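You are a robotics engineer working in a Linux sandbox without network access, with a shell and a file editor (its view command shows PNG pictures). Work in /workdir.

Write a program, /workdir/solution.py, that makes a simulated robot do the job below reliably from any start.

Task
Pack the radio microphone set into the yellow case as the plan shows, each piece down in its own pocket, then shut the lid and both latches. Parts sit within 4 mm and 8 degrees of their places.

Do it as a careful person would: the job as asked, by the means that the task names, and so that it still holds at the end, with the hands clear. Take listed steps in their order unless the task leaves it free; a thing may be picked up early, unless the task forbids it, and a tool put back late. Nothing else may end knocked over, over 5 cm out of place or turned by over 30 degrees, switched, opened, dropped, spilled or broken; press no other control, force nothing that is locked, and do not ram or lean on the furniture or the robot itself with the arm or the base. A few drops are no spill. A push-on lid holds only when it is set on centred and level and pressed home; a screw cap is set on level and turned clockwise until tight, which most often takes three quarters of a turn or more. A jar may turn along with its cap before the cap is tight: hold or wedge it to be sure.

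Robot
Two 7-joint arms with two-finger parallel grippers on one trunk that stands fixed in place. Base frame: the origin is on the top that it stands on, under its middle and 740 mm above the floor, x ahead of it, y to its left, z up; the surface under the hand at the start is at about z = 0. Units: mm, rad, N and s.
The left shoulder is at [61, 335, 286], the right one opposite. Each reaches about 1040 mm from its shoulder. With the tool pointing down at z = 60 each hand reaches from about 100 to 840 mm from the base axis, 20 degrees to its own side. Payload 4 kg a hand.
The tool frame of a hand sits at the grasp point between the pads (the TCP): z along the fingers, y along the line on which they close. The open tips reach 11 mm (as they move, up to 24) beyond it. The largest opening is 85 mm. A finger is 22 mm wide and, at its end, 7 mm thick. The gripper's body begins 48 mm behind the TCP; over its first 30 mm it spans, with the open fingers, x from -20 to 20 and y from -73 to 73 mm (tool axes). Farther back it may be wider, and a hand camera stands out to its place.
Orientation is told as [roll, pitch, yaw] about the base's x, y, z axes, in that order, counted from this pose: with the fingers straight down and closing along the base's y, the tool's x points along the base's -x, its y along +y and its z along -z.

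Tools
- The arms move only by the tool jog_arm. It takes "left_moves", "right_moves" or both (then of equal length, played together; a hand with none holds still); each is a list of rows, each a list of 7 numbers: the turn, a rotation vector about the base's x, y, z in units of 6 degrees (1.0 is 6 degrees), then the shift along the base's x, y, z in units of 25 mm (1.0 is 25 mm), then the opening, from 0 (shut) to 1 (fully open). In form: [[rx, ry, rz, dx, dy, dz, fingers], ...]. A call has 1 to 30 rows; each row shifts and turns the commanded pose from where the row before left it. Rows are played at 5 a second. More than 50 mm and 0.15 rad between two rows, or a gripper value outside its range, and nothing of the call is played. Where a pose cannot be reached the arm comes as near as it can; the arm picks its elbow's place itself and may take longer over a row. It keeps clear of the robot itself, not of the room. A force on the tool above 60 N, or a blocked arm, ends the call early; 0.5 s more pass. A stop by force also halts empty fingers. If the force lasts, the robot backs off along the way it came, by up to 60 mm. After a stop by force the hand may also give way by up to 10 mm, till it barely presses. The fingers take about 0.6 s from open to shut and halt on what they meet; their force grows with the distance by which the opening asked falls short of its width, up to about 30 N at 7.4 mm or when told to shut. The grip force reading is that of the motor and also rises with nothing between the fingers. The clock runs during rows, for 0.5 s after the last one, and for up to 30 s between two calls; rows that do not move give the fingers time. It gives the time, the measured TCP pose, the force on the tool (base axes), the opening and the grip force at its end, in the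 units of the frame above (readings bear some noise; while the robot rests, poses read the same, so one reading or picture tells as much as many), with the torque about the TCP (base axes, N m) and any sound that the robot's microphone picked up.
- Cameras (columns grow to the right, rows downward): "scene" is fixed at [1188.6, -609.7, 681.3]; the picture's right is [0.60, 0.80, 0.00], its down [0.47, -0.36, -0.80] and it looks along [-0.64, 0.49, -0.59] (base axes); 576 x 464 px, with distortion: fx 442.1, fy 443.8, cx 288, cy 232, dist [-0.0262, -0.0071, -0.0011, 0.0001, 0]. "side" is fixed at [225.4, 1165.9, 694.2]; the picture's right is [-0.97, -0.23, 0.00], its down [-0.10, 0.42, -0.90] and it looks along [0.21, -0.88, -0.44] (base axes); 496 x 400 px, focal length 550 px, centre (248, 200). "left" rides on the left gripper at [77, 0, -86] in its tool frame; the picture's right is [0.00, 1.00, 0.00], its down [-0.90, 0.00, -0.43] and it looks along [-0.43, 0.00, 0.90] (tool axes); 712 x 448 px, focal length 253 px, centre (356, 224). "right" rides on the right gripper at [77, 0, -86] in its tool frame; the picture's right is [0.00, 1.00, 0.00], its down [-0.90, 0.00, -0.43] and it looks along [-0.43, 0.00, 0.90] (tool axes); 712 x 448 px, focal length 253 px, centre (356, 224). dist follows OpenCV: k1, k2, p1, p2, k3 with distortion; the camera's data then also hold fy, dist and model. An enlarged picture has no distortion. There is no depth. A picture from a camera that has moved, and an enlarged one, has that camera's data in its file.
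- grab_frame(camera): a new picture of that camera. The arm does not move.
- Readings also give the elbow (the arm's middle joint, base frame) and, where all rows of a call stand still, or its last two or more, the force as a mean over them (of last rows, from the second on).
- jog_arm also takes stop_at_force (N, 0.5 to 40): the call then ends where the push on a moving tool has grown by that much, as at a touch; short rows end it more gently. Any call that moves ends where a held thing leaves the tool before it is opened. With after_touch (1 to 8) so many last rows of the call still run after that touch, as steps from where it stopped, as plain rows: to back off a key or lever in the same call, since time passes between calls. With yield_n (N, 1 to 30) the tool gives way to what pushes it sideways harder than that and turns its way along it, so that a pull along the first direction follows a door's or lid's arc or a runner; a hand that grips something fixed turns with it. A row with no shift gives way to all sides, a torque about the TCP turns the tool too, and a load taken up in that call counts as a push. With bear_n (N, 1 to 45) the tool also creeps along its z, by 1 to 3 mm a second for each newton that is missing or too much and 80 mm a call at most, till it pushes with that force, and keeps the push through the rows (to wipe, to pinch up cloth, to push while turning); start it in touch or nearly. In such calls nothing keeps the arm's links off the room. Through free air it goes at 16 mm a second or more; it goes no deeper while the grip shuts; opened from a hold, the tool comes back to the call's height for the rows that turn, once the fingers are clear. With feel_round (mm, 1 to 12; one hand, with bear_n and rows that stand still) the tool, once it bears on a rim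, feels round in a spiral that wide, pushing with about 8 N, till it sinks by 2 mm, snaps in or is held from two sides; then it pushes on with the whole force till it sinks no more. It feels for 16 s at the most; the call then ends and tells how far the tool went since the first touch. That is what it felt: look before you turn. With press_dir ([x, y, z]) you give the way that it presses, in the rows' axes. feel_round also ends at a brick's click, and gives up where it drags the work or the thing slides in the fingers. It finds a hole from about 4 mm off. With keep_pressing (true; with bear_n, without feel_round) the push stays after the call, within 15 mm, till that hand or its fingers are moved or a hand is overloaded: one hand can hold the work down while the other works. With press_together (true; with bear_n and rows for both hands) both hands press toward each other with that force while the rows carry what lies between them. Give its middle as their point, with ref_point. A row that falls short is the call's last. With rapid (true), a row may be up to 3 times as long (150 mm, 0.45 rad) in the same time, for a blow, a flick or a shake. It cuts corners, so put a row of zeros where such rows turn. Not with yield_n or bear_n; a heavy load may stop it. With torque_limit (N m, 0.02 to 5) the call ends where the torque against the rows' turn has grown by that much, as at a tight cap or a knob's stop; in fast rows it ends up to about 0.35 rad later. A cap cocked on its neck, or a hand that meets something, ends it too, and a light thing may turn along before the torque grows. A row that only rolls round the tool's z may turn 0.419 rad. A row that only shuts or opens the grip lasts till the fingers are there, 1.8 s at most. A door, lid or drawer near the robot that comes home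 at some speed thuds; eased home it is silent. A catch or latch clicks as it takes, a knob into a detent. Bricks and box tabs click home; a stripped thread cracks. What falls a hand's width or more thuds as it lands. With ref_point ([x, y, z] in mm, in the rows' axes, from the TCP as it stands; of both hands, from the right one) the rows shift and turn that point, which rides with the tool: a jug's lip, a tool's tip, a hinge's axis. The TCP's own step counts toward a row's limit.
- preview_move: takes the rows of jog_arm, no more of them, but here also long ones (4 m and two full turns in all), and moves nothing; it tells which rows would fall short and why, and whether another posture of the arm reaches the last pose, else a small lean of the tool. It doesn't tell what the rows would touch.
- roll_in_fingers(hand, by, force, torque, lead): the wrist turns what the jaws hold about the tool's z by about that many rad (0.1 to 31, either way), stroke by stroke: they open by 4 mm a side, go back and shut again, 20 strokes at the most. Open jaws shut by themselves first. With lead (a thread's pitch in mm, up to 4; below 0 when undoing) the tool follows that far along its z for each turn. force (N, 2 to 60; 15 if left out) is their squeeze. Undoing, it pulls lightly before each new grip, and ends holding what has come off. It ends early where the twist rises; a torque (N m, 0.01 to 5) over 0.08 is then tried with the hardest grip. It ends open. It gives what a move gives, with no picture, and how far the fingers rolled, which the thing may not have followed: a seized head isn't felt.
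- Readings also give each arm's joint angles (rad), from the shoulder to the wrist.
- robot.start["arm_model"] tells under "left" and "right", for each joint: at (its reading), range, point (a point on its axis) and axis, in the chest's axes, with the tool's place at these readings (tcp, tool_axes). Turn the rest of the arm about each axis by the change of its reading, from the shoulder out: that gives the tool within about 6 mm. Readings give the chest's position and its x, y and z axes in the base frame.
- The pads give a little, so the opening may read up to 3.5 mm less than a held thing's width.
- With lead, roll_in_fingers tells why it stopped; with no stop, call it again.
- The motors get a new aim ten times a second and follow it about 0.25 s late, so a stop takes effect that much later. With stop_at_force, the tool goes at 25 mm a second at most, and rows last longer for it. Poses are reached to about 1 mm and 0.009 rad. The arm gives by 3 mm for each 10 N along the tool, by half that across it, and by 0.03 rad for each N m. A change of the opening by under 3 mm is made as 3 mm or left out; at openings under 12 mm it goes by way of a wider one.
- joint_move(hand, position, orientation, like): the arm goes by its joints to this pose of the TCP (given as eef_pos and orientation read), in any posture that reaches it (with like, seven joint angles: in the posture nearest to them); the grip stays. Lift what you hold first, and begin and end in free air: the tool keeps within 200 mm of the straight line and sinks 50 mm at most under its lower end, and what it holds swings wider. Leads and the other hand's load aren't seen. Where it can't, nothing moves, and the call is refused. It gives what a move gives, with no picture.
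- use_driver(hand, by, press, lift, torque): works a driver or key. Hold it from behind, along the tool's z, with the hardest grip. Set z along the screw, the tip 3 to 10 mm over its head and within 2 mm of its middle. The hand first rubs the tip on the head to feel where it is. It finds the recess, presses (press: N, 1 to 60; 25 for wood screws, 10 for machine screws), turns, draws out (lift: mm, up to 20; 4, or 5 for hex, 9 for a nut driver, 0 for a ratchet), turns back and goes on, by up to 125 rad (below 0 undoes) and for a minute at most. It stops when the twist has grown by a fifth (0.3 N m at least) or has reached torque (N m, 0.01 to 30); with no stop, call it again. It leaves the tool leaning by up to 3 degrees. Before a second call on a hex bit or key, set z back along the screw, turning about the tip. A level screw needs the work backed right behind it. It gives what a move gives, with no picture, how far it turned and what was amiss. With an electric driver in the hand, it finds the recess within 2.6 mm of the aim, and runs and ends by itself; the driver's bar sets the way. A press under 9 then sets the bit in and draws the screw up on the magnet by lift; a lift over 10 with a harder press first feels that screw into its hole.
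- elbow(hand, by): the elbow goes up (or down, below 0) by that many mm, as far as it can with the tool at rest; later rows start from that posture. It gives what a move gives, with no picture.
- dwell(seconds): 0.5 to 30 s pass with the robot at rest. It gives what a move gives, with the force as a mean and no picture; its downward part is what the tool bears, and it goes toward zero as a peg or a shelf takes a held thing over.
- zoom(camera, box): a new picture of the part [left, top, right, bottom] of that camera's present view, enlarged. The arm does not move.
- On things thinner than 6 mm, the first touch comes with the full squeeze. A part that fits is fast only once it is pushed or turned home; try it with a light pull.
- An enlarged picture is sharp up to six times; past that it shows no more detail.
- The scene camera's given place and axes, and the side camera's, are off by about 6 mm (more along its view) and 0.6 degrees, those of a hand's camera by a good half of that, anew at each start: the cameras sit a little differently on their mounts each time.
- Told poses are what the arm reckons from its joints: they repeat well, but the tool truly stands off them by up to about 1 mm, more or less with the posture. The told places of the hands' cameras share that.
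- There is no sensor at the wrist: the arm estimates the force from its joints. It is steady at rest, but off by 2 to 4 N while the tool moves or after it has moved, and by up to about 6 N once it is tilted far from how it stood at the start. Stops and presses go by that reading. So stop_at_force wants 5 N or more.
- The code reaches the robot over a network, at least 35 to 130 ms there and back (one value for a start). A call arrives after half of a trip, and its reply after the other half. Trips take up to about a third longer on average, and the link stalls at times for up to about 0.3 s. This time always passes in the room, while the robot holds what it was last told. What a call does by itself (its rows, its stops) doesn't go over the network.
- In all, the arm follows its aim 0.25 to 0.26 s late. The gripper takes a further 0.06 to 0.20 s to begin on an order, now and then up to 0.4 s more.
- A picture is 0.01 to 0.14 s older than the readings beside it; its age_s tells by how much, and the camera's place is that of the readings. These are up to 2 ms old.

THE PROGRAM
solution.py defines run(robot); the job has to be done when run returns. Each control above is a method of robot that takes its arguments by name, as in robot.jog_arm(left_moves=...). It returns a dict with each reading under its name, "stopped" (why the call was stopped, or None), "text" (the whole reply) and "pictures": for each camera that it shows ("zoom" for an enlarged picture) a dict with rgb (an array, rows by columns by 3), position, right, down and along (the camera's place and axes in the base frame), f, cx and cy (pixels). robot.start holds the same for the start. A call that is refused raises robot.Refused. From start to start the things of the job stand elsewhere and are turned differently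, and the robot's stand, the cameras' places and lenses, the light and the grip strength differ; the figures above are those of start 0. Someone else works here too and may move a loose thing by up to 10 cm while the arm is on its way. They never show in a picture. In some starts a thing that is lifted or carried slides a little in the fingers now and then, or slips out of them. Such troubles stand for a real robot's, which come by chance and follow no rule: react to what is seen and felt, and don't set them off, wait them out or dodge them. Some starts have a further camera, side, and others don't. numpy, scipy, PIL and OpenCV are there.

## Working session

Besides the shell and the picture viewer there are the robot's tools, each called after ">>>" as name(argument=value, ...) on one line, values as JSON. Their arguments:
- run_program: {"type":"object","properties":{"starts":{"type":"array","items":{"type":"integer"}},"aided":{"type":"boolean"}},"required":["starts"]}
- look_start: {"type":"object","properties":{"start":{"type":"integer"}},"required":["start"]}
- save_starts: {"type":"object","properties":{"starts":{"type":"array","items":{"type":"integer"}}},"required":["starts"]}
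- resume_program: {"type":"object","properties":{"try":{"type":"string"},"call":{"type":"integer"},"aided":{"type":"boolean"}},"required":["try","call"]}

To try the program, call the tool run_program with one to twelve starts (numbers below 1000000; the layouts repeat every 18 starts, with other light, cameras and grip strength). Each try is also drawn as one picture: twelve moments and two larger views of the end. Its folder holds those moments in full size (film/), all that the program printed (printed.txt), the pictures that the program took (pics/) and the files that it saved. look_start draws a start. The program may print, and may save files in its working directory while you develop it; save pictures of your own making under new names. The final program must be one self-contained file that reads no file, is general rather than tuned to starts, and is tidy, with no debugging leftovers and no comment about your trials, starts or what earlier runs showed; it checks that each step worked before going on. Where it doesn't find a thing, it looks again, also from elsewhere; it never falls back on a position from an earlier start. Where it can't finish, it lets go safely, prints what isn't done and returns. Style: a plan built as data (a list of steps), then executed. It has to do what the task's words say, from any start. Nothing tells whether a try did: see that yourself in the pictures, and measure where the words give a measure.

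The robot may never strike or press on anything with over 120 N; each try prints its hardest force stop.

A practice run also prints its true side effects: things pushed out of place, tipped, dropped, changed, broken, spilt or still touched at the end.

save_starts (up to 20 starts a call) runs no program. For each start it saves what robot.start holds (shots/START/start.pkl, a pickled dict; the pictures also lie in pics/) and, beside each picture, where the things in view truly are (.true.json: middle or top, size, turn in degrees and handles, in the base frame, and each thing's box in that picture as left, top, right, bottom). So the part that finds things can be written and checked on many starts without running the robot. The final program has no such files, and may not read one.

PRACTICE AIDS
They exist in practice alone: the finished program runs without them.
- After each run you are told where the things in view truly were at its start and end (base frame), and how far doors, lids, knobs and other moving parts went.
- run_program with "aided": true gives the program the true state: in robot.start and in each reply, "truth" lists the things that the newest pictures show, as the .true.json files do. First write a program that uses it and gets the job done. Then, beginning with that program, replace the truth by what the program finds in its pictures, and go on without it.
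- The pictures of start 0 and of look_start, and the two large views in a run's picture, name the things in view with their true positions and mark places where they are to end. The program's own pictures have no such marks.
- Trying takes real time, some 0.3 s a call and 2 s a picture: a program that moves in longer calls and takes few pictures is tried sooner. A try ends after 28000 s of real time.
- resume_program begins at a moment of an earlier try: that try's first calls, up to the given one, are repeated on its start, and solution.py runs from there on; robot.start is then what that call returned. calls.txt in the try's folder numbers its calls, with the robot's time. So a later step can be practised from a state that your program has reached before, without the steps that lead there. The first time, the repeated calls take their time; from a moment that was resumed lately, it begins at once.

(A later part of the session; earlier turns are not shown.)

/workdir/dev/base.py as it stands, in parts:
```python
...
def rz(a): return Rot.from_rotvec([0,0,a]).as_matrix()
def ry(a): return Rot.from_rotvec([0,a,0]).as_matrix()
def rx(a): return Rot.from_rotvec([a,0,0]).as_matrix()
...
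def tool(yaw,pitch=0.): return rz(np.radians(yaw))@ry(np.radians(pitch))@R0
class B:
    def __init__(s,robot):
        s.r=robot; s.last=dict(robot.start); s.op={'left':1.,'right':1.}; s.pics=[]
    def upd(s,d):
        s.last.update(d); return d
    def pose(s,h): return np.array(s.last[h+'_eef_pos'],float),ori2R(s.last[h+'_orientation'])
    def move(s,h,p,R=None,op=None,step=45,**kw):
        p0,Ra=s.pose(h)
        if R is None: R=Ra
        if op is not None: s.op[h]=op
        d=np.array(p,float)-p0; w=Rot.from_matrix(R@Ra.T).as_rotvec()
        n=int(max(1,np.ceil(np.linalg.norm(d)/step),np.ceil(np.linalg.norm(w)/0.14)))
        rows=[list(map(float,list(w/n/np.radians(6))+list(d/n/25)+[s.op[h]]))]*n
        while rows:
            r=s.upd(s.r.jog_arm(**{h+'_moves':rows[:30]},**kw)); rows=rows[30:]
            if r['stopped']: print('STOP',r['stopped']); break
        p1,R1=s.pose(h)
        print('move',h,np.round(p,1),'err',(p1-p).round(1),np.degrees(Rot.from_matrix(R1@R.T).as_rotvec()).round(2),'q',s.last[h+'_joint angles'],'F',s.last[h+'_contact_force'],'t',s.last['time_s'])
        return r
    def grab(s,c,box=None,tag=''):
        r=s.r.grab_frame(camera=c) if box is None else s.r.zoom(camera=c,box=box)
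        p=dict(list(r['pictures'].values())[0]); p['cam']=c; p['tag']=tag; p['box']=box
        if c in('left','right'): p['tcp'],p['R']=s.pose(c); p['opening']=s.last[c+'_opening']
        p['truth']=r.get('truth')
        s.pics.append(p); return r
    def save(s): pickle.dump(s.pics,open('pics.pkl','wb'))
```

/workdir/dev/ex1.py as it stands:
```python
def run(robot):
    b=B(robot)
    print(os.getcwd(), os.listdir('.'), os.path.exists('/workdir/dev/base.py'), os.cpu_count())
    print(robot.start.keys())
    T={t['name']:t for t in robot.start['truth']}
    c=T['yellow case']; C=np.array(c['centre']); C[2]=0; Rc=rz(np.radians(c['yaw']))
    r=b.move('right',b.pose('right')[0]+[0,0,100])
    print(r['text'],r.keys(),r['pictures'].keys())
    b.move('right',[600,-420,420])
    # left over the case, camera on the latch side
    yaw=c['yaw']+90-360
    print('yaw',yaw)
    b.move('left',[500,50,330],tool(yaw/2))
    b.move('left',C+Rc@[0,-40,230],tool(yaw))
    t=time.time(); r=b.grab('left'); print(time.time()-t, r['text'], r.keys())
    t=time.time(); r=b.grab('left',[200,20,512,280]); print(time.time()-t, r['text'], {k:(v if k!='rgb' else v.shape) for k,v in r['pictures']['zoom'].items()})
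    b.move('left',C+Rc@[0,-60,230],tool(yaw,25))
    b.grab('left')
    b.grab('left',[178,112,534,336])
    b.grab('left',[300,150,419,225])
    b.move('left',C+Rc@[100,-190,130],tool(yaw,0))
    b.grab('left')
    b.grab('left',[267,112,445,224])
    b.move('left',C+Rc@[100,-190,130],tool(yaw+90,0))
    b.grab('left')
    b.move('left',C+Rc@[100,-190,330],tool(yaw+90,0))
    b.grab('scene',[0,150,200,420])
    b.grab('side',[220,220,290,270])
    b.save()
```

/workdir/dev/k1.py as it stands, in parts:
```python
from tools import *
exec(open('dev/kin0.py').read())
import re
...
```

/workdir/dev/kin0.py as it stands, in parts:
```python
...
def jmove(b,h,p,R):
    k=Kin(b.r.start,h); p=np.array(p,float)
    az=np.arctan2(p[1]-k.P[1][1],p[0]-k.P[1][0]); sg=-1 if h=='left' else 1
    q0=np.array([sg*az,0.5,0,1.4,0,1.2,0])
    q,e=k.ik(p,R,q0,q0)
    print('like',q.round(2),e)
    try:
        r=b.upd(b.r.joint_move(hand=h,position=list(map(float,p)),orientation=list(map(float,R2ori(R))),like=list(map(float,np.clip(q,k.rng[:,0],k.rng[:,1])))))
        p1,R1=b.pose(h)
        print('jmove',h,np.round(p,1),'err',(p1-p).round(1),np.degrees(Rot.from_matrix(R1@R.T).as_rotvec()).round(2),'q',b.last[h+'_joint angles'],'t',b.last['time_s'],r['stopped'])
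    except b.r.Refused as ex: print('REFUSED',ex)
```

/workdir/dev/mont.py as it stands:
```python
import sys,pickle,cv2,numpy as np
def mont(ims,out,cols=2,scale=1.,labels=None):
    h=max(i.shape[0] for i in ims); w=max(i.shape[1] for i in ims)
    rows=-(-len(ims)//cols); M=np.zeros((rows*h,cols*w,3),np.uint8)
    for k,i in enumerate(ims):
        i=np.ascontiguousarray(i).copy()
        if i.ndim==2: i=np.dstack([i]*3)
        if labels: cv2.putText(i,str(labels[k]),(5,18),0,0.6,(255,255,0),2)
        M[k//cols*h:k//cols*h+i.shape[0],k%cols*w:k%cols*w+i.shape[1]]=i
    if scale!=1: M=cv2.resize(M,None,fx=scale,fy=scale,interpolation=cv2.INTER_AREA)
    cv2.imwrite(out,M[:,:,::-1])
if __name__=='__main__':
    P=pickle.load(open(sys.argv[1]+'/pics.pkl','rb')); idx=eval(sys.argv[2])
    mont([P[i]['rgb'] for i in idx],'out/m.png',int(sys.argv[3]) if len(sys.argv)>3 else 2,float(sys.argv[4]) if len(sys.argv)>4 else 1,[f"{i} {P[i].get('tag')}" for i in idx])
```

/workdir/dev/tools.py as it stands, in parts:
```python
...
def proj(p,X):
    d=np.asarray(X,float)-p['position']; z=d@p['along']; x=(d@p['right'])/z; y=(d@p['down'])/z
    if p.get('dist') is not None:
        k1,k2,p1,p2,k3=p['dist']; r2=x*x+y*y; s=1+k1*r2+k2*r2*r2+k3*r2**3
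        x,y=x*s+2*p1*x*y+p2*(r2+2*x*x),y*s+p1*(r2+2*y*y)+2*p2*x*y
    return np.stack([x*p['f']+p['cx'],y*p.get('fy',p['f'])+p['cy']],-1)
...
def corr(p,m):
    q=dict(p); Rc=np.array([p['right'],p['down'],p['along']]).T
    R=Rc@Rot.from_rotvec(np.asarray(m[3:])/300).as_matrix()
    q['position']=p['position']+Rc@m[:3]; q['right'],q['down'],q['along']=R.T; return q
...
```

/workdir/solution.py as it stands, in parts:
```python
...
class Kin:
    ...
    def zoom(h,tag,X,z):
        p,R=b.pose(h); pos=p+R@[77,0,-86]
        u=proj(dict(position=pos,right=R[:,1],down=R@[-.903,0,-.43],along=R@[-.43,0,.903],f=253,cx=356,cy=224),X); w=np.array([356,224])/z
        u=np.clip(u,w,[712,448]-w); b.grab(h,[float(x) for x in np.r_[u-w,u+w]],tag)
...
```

View /workdir/runs/005_start4/film.png

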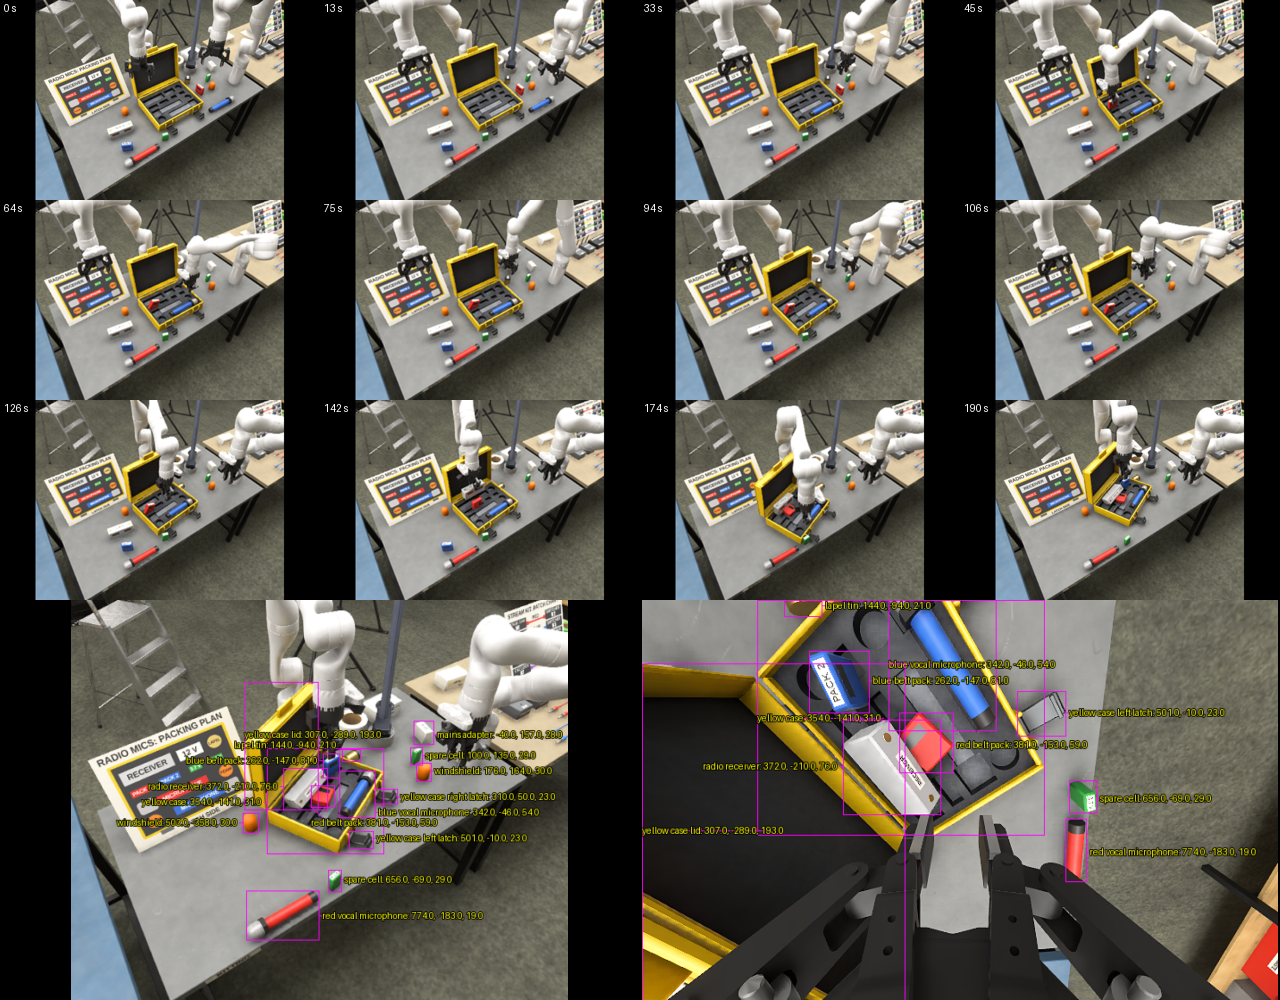

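```bash
cd /workdir; python3 -c "
import pickle
P=pickle.load(open('runs/005_start4/pics.pkl','rb'))
print([(i,p['tag']) for i,p in enumerate(P)])
"; python3 dev/mont.py runs/005_start4 "[0,1,2,3,5,7,9,13]" 2 0.9
```

```text
[(0, 'grip'), (1, 'blue vocal microphone hover'), (2, 'blue vocal microphone gripped'), (3, 'blue vocal microphone over'), (4, 'blue vocal microphone placed'), (5, 'red belt pack hover'), (6, 'red belt pack gripped'), (7, 'red belt pack over'), (8, 'red belt pack placed'), (9, 'windshield hover'), (10, 'windshield gripped'), (11, 'windshield over'), (12, 'windshield placed'), (13, 'lapel tin hover'), (14, 'lapel tin gripped'), (15, 'lapel tin over'), (16, 'lapel tin placed'), (17, 'spare cell hover'), (18, 'spare cell gripped'), (19, 'spare cell over'), (20, 'spare cell placed'), (21, 'red vocal microphone hover'), (22, 'red vocal microphone gripped'), (23, 'red vocal microphone over'), (24, 'red vocal microphone placed'), (25, 'radio receiver hover'), (26, 'radio receiver gripped'), (27, 'radio receiver over'), (28, 'radio receiver placed'), (29, 'blue belt pack hover'), (30, 'blue belt pack gripped'), (31, 'blue belt pack over'), (32, 'blue belt pack placed'), (33, 'spare cell hover'), (34, 'spare cell gripped'), (35, 'spare cell over'), (36, 'spare cell placed'), (37, 'grip'), (38, 'end')]
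```

View /workdir/out/m.png

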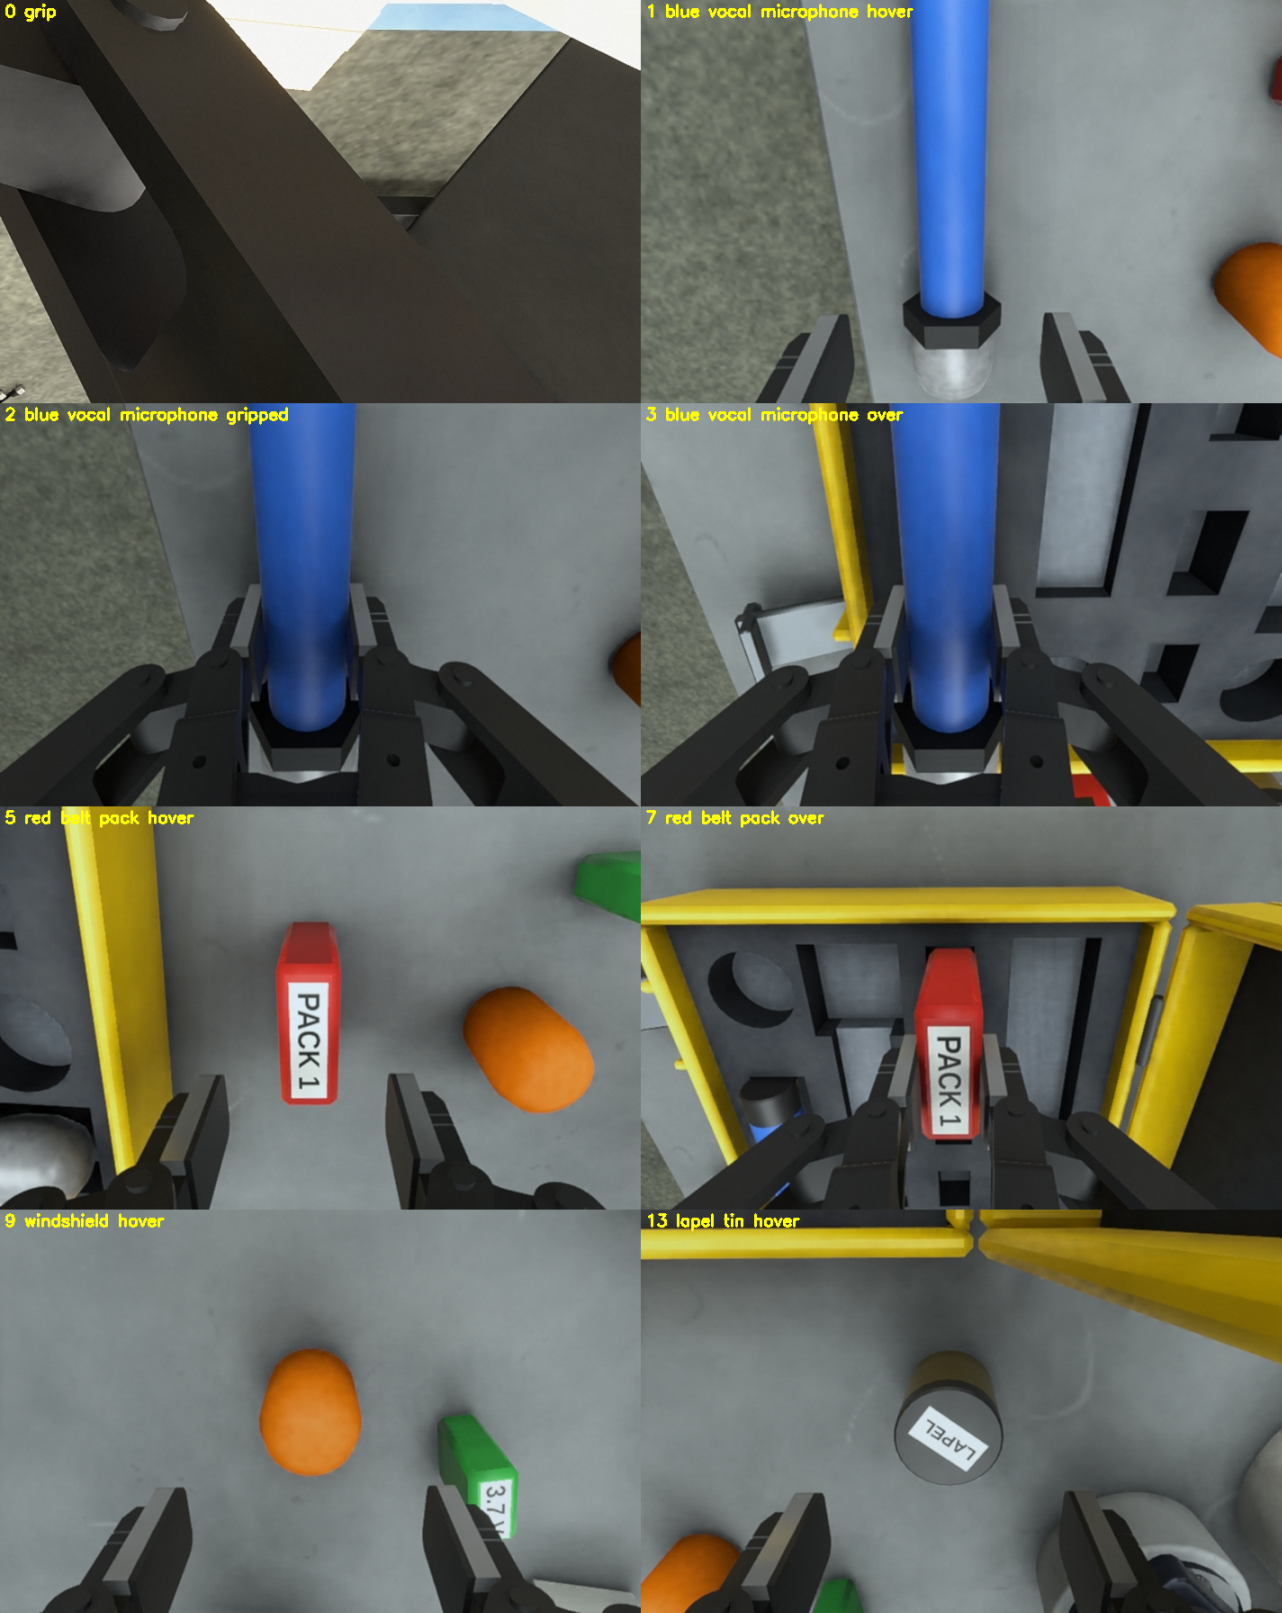

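```bash
cd /workdir; python3 - <<'E'
s=open('dev/base.py').read()
s=s.replace("s.pics=[]","s.pics=[]; s.cmd={h:s.pose(h) for h in('left','right')}")
s=s.replace("p0,Ra=s.pose(h)\n","p0,Ra=s.cmd[h]\n")
s=s.replace("        p1,R1=s.pose(h)\n","        p1,R1=s.pose(h); s.cmd[h]=(p1,R1) if r['stopped'] else (np.array(p,float),R)\n")
s=s.replace("'q',s.last[h+'_joint angles'],","")
s+='''    def zoom(s,h,tag,X,z):
        p,R=s.pose(h); d=R.T@(np.array(X,float)-p)-[77,0,-86]
        u=np.array([d[1],d@[-.903,0,-.43]])/(d@[-.43,0,.903])*253+[356,224]; w=np.array([356,224])/z
        u=np.clip(u,w,[712,448]-w); s.grab(h,[float(x) for x in np.r_[u-w,u+w]],tag)
'''
open('dev/base.py','w').write(s)
s=open('dev/kin0.py').read()
s=s.replace("p1,R1=b.pose(h)\n","p1,R1=b.pose(h); b.cmd[h]=(p,R)\n").replace("    print('like',q.round(2),e)\n","")
open('dev/kin0.py','w').write(s)
E
cat > dev/ex4.py <<'E'
def run(robot):
    b=B(robot)
    b.move('right',b.pose('right')[0]+[0,0,100])
    jmove(b,'right',[600,-480,420],tool(-135))
    O=dict(mic=[323,233,19],pack=[234,83,33],tin=[146,-9,26],cell=[100,135,29],foam=[176,164,30],ada=[-40,157,28])
    def look(p,yaw,pitch,names):
        jmove(b,'left',p,tool(yaw,pitch)); b.upd(robot.dwell(seconds=0.5))
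        for n in names:
            X=O[n]; d=np.linalg.norm(b.pose('left')[0]+b.pose('left')[1]@[77,0,-86]-X)
            b.zoom('left',n,X,min(6,d/253*448/(230 if n in('mic','rec') else 110)))
    look([330,150,170],134,0,['mic','pack','foam','cell','tin'])
    look([400,330,120],224,-35,['mic','pack','foam','cell','tin','ada'])
    look([230,110,200],170,-10,['ada','pack','foam','cell','tin'])
    look([300,200,170],224,10,['mic','pack','foam'])
    b.move('left',[300,200,260])
    look([180,20,220],120,-10,['ada','foam','cell'])
    b.move('left',[300,100,300])
    O['rec']=[643,-338,32]; O['mic']=[761,-183,19]
    look([620,-150,200],280,-20,['rec','mic'])
    look([640,-300,200],134,-20,['rec'])
    look([640,-290,200],224,0,['rec'])
    jmove(b,'left',[560,-100,300],tool(134))
    jmove(b,'right',[600,-430,420],tool(-270,-40))
    b.zoom('right','grip',b.pose('left')[0]+[0,0,110],2)
    b.move('left',[560,-100,300],tool(90),op=0.3)
    b.zoom('right','grip',b.pose('left')[0]+[0,0,110],2)
    b.move('left',[560,-100,300],tool(180),op=0.5)
    b.zoom('right','grip',b.pose('left')[0]+[0,0,110],2)
    b.pics[-1]['other']=b.pose('left')
    b.move('left',[411,4,130],tool(134))
    for i in range(3): b.upd(robot.dwell(seconds=0.5)); print(b.pose('left')[0],b.last['left_orientation'])
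    for i in range(3): b.move('left',b.cmd['left'][0])
    for d in [.3]*5+[-.3]*8+[1,1,-1,-1]:
        b.move('left',b.cmd['left'][0]+[d,0,0])
    for i in range(6):
        b.move('left',b.cmd['left'][0]+[0,0,-4],stop_at_force=8)
    for i in range(4):
        b.move('left',b.cmd['left'][0]+[0,0,20*(-1)**i],step=5)
    b.save()
E
cat dev/base.py dev/kin0.py dev/ex4.py > solution.py
```

```text
(no output)
```

>>> run_program(starts=[4])

```text
start 4: the program ran to its end; ended at 103 s after 87 calls; force stops 0; side effects: none; picture: runs/006_start4/film.png
truly, at the start (base frame, mm): yellow case middle [391.0, -94.0, 31.0], turned 134.0 degrees; radio receiver middle [643.0, -338.0, 32.0], turned 126.0 degrees; mains adapter middle [-40.0, 157.0, 28.0], turned -146.0 degrees; lapel tin middle [146.0, -9.0, 26.0], turned 7.0 degrees; red belt pack middle [234.0, 83.0, 33.0], turned 49.0 degrees; blue belt pack middle [736.0, -270.0, 33.0], turned 108.0 degrees; spare cell middle [636.0, -83.0, 29.0], turned -63.0 degrees; spare cell middle [100.0, 135.0, 29.0], turned 142.0 degrees; windshield middle [503.0, -358.0, 30.0], turned 1.0 degrees; windshield middle [176.0, 164.0, 30.0], turned -52.0 degrees; red vocal microphone middle [761.0, -183.0, 19.0], turned -45.0 degrees; blue vocal microphone middle [323.0, 233.0, 19.0], turned 132.0 degrees; yellow case lid middle [260.0, -221.0, 183.0], turned to 100.0 degrees (shut 0.0, open 100.0); yellow case right latch middle [442.0, 96.0, 23.0], turned to 70.0 degrees (shut 0.0, open 70.0); yellow case left latch middle [582.0, -47.0, 23.0], turned to 70.0 degrees (shut 0.0, open 70.0); packing plan middle [442.0, -584.0, 133.0], turned 137.0 degrees
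truly, at the end (base frame, mm): yellow case middle [391.0, -94.0, 31.0], turned 134.0 degrees; radio receiver middle [643.0, -338.0, 32.0], turned 126.0 degrees; mains adapter middle [-40.0, 157.0, 28.0], turned -146.0 degrees; lapel tin middle [146.0, -9.0, 26.0], turned 7.0 degrees; red belt pack middle [234.0, 83.0, 33.0], turned 49.0 degrees; blue belt pack middle [736.0, -270.0, 33.0], turned 108.0 degrees; spare cell middle [636.0, -83.0, 29.0], turned -63.0 degrees; spare cell middle [100.0, 135.0, 29.0], turned 142.0 degrees; windshield middle [503.0, -358.0, 30.0], turned 1.0 degrees; windshield middle [176.0, 164.0, 30.0], turned -52.0 degrees; red vocal microphone middle [761.0, -183.0, 19.0], turned -45.0 degrees; blue vocal microphone middle [323.0, 233.0, 19.0], turned 132.0 degrees; yellow case right latch middle [442.0, 96.0, 23.0], turned to 70.0 degrees (shut 0.0, open 70.0); yellow case left latch middle [582.0, -47.0, 23.0], turned to 70.0 degrees (shut 0.0, open 70.0); yellow case lid middle [260.0, -221.0, 183.0], turned to 100.0 degrees (shut 0.0, open 100.0); packing plan middle [442.0, -584.0, 133.0], turned 137.0 degrees
truly, parts that move: yellow case lid turns from 0 (shut) to 100 (open) degrees: 100 at the start, 100 to 100 on the way, 100 at the end; yellow case right latch turns from 0 (shut) to 70 (open) degrees: 70 at the start, 70 to 70 on the way, 70 at the end; yellow case left latch turns from 0 (shut) to 70 (open) degrees: 70 at the start, 70 to 70 on the way, 70 at the end
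 80.1
move left [411.6   4.  130. ] err [0.4 0.1 0.3] [ 0.16 -0.16  0.01] F [1.0, -1.1, 1.6] t 80.9
move left [411.9   4.  130. ] err [-0.1  0.1  0.2] [ 0.16 -0.16  0.01] F [1.0, -1.2, 1.6] t 81.7
move left [412.2   4.  130. ] err [-0.3  0.1  0.3] [ 0.16 -0.16  0.01] F [1.0, -1.2, 1.6] t 82.4
move left [412.5   4.  130. ] err [0.8 0.  0.3] [ 0.16 -0.16  0.01] F [1.0, -0.9, 1.8] t 83.2
move left [412.2   4.  130. ] err [-0.2  0.  -0.1] [ 0.16 -0.16  0.01] F [1.7, -0.6, 2.5] t 84.0
move left [411.9   4.  130. ] err [0.2 0.  0. ] [ 0.16 -0.16  0.01] F [1.6, -0.5, 2.4] t 84.8
move left [411.6   4.  130. ] err [0.5 0.  0. ] [ 0.16 -0.16  0.01] F [1.7, -0.6, 2.4] t 85.5
move left [411.3   4.  130. ] err [0.8 0.  0. ] [ 0.16 -0.16  0.01] F [1.6, -0.7, 2.4] t 86.3
move left [411.   4. 130.] err [ 0.1 -0.2  0.2] [ 0.16 -0.16  0.01] F [1.9, -0.4, 2.4] t 87.1
move left [410.7   4.  130. ] err [ 0.4 -0.2  0.2] [ 0.16 -0.16  0.01] F [2.0, -0.5, 2.4] t 87.8
move left [410.4   4.  130. ] err [ 0.7 -0.1  0.1] [ 0.16 -0.16  0.01] F [1.9, -0.4, 2.5] t 88.6
move left [410.1   4.  130. ] err [-0.2 -0.3  0.1] [ 0.16 -0.16  0.01] F [2.2, -0.2, 2.7] t 89.4
move left [411.1   4.  130. ] err [ 0.1 -0.1 -0.3] [ 0.08 -0.08  0.01] F [1.2, 0.0, 2.7] t 90.1
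move left [412.1   4.  130. ] err [0.1 0.2 0. ] [ 0.08 -0.08  0.01] F [1.1, -0.2, 2.5] t 90.9
move left [411.1   4.  130. ] err [-0.3  0.  -0.5] [ 0.08 -0.08  0.01] F [1.8, 0.4, 2.9] t 91.7
move left [410.1   4.  130. ] err [-0.2 -0.2 -0.2] [ 0.16 -0.16  0.01] F [1.8, 0.4, 3.0] t 92.4
move left [410.1   4.  126. ] err [ 0.  -0.4 -0.3] [ 0.16 -0.16  0.01] F [0.6, 0.2, 3.6] t 93.2
move left [410.1   4.  122. ] err [ 0.1 -0.4  0.4] [ 0.16 -0.16  0.01] F [1.1, -0.6, 4.0] t 94.0
move left [410.1   4.  118. ] err [-0.1 -0.5 -0.1] [ 0.16 -0.16  0.01] F [0.9, -0.8, 3.9] t 94.8
move left [410.1   4.  114. ] err [ 0.1 -0.4  0. ] [ 0.16 -0.16  0.01] F [0.7, 0.0, 2.9] t 95.5
move left [410.1   4.  110. ] err [-0.2  0.  -0.4] [ 0.16 -0.16  0.01] F [0.4, 0.1, 2.6] t 96.3
move left [410.1   4.  106. ] err [-0.3  0.3  0.2] [ 0.16 -0.16  0.01] F [0.9, 0.4, 2.4] t 97.1
move left [410.1   4.  126. ] err [ 0.  -0.1  0.2] [ 0.16 -0.16  0.01] F [1.3, 1.7, -0.2] t 98.4
move left [410.1   4.  106. ] err [-0.2 -0.2  0. ] [ 0.16 -0.16  0.01] F [1.9, 0.3, 1.2] t 99.8
move left [410.1   4.  126. ] err [ 0.4 -0.2  0. ] [ 0.16 -0.16  0.01] F [0.9, 0.2, 0.6] t 101.2
move left [410.1   4.  106. ] err [ 0.2  0.2 -0.3] [ 0.16 -0.16  0.01] F [1.6, -0.6, 3.3] t 102.5
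```

```bash
cd /workdir; grep -i -E 'refus|stop' runs/006_start4/printed.txt; python3 - <<'E'
import sys; sys.path.insert(0,'dev')
from tools import *
P=pickle.load(open('runs/006_start4/pics.pkl','rb'))
idx=[i for i,p in enumerate(P) if p['tag']!='grip']
mont([P[i]['rgb'][:,100:612] for i in idx],'out/m.png',6,0.55,[f"{i} {P[i]['tag']}" for i in idx])
mont([p['rgb'] for p in P if p['tag']=='grip'],'out/m2.png',3,0.8)
E
```

```text
REFUSED it found no way there; nothing moved
REFUSED it found no way there; nothing moved
```

View /workdir/out/m.png

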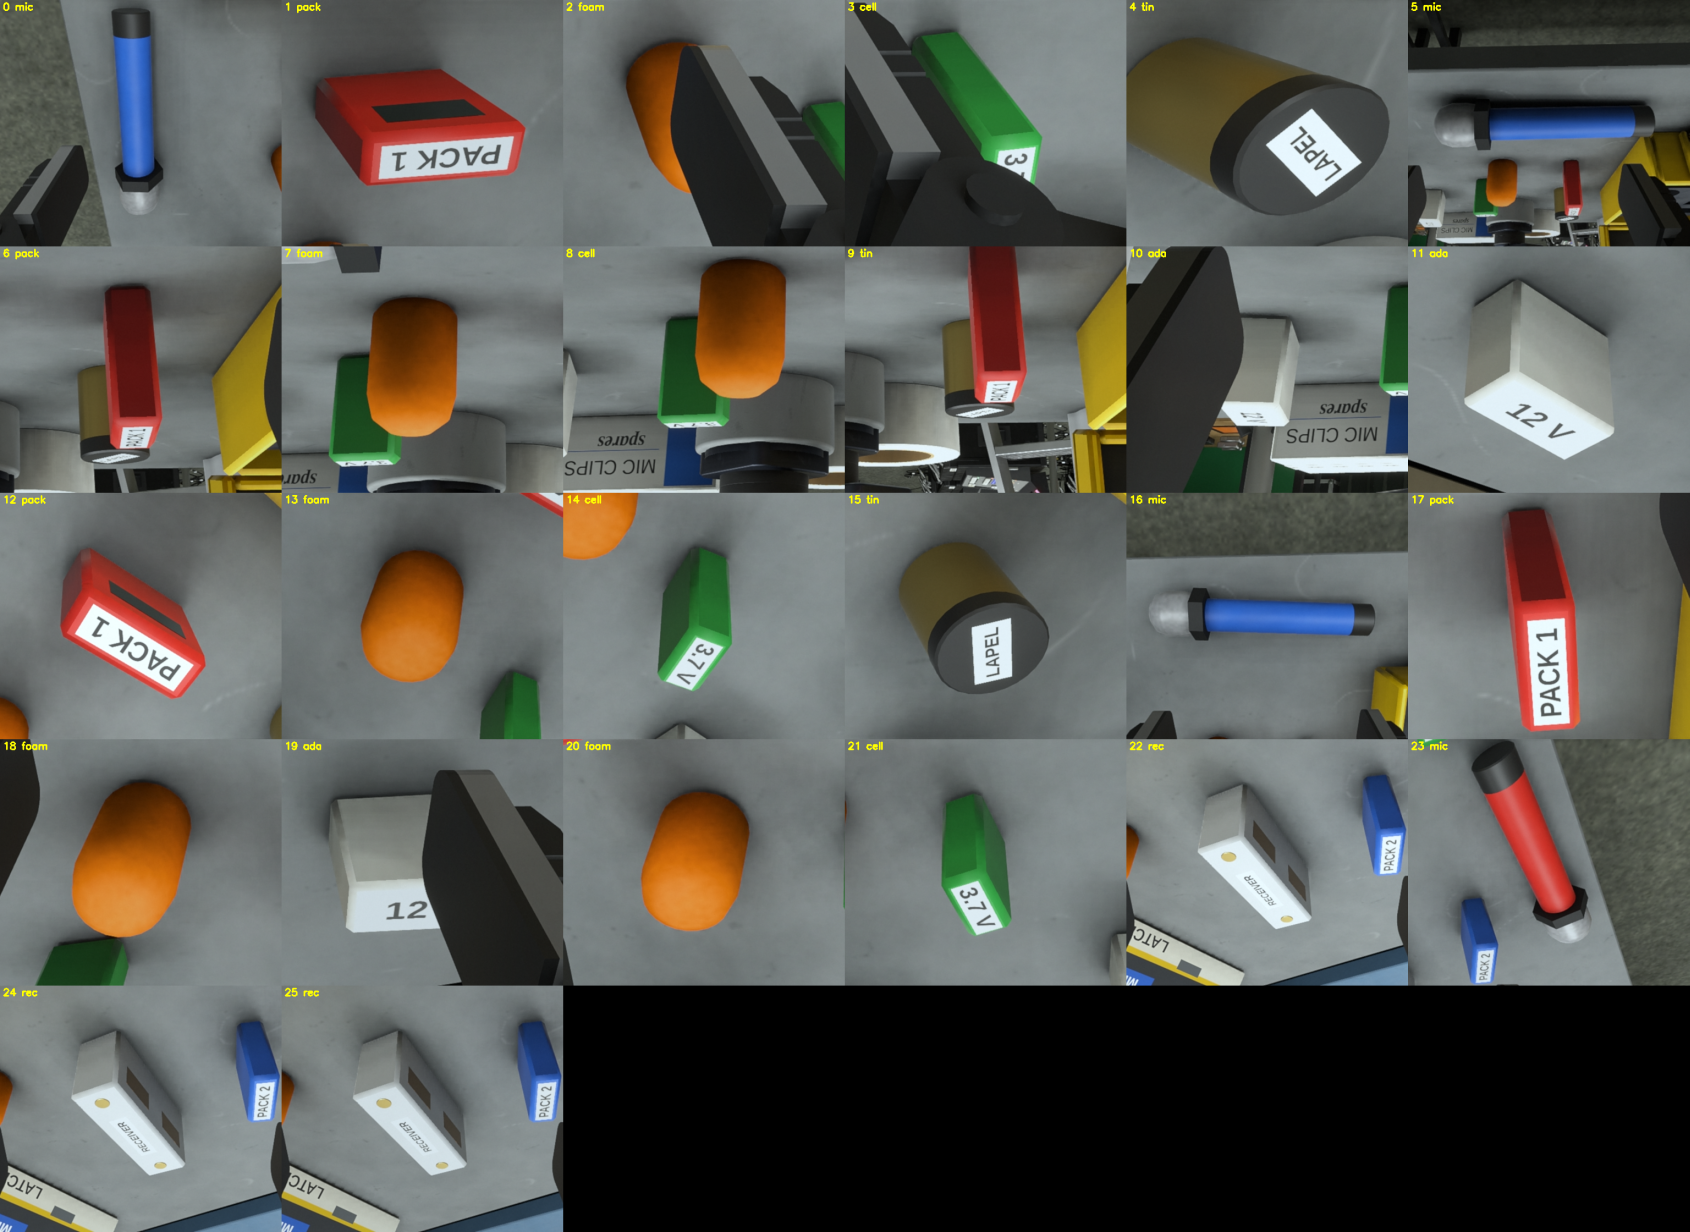

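View /workdir/out/m2.png

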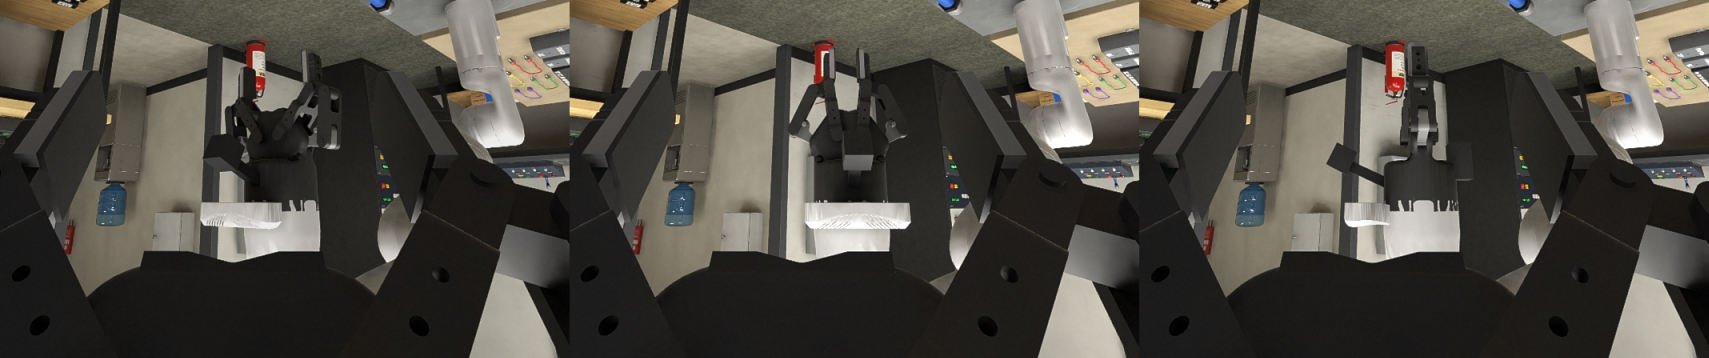

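```bash
cd /workdir; cat > dev/m6.py <<'E'
from tools import *
from scipy.optimize import least_squares
from scipy.ndimage import map_coordinates, gaussian_filter
v=np.load('out/v4.npy')
P=[corr(p,v[:6]) for p in pickle.load(open('runs/006_start4/pics.pkl','rb'))]
def orth(p,c,R,w,h,s):
    X,Y=np.meshgrid((np.arange(int(w*s))+.5)/s-w/2,h/2-(np.arange(int(h*s))+.5)/s)
    u=(proj(p,np.stack([X,Y,0*X],-1)@R.T+c)-0.5).astype(np.float32)
    im=cv2.remap(p['rgb'],u[...,0],u[...,1],cv2.INTER_CUBIC)
    for k in range(-20,21):
        x=int((k*10+w/2)*s); y=int((k*10+h/2)*s)
        if 0<=x<im.shape[1]: im[:8,x]=im[-8:,x]=(255,0,255); im[im.shape[0]//2-3:im.shape[0]//2+3,x]=(0,255,255)
        if 0<=y<im.shape[0]: im[y,:8]=im[y,-8:]=(255,0,255)
    return im
r=lambda d:rz(np.radians(d))
if __name__=='__main__':
    ims=[orth(P[12],[234,83,66],r(49),80,50,6),orth(P[21],[100,135,58],r(142),80,50,6),orth(P[15],[146,-9,52],r(7),80,50,6),
     orth(P[11],[-40,157,56],r(-146),80,50,6),orth(P[14],[100,135,58],r(142),80,50,6),orth(P[17],[234,83,66],r(49),80,50,6)]
    a=np.vstack([np.hstack(ims[:3]),np.hstack(ims[3:])])
    b=np.hstack([orth(P[22],[643,-338,64],r(126),160,80,6),orth(P[7],[176,164,30],r(134)@rx(np.pi/2),80,80,6)])
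    c=orth(P[16],[323,233,18],r(132)@ry(-0.035),240,60,6)
    cv2.imwrite('out/m.png',np.vstack([a,b,c])[...,::-1])
    # pocket floor depths
    P=[corr(p,v[:6]) for p in pickle.load(open('runs/004_start4/pics.pkl','rb'))]
    C=np.r_[v[6:8],0]; Rc=rz(v[8]/200)
    walls=dict(rec=[(-75,99.5),(-146.3,77)],ada=[(46,96.5),(83,77),(10.2,77)],p1=[(-143.9,23),(-113,35.3)],p2=[(-64,23),(-3.3,23),(-33,35.3)],c1=[(61.8,23),(23,23)],c2=[(128,23)],rh=[(-143.8,-29)],bh=[(144.8,-83),(118,-108.4)],bb=[(0,-99.7),(50,-99.7),(-61.6,-83)],rb=[(62.4,-29)],tin=[(143,77)],f1=[(141,-29)],f2=[(-140,-83)])
    for n,ws in walls.items():
        out=[]
        for w in ws:
            for i in list(range(2,8))+list(range(10,16))+list(range(21,27))+[31]:
                z=np.arange(46,-6,-0.25); W=np.c_[np.tile(w,(len(z),1)),z]@Rc.T+C; u=proj(P[i],W)-.5
                if (u<0).any() or (u>[711,447]).any() or np.linalg.norm(u[0]-u[-1])<35: continue
                L=map_coordinates(gaussian_filter(P[i]['rgb'].mean(-1),1),[u[:,1],u[:,0]],order=1)
                if L[12:20].mean()>35: continue
                g=np.gradient(L); g[:14]=0
                if g.max()>1.5: out.append(float(z[g.argmax()]))
        print(n,sorted(out))
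E
python3 dev/m6.py
```

```text
rec [24.75, 25.0, 25.5, 25.5, 25.75, 26.0, 26.0, 26.5, 26.5]
ada [24.75, 24.75, 25.0, 25.25, 25.5, 25.5, 25.75, 25.75, 26.25, 26.25, 26.25, 26.25, 26.5, 27.0]
p1 [21.25, 22.5, 22.5, 22.75, 25.0, 26.5, 27.5, 30.25]
p2 [25.25, 25.5, 25.5, 25.5, 25.5, 25.5, 25.75, 26.0, 26.0, 26.25, 28.25, 30.0, 30.75]
c1 [25.25, 25.5, 25.5, 26.5, 27.25]
c2 [25.0, 25.25, 25.25, 25.25, 25.5, 26.0, 26.25, 26.75]
rh [24.5, 24.5, 24.5, 24.75, 24.75, 25.0, 25.0, 25.5]
bh [24.5, 24.75, 24.75, 24.75, 24.75, 25.25, 25.75]
bb [37.25, 37.25, 37.5, 37.5, 37.75, 38.0, 38.0, 38.0]
rb [37.5, 38.25, 38.25]
tin [24.5, 25.0, 25.25, 26.0, 26.25]
f1 [24.75, 25.25, 25.25, 25.25, 25.25, 25.25, 25.5, 25.75]
f2 [25.0, 25.25, 25.25, 25.5, 25.5, 26.25]
```

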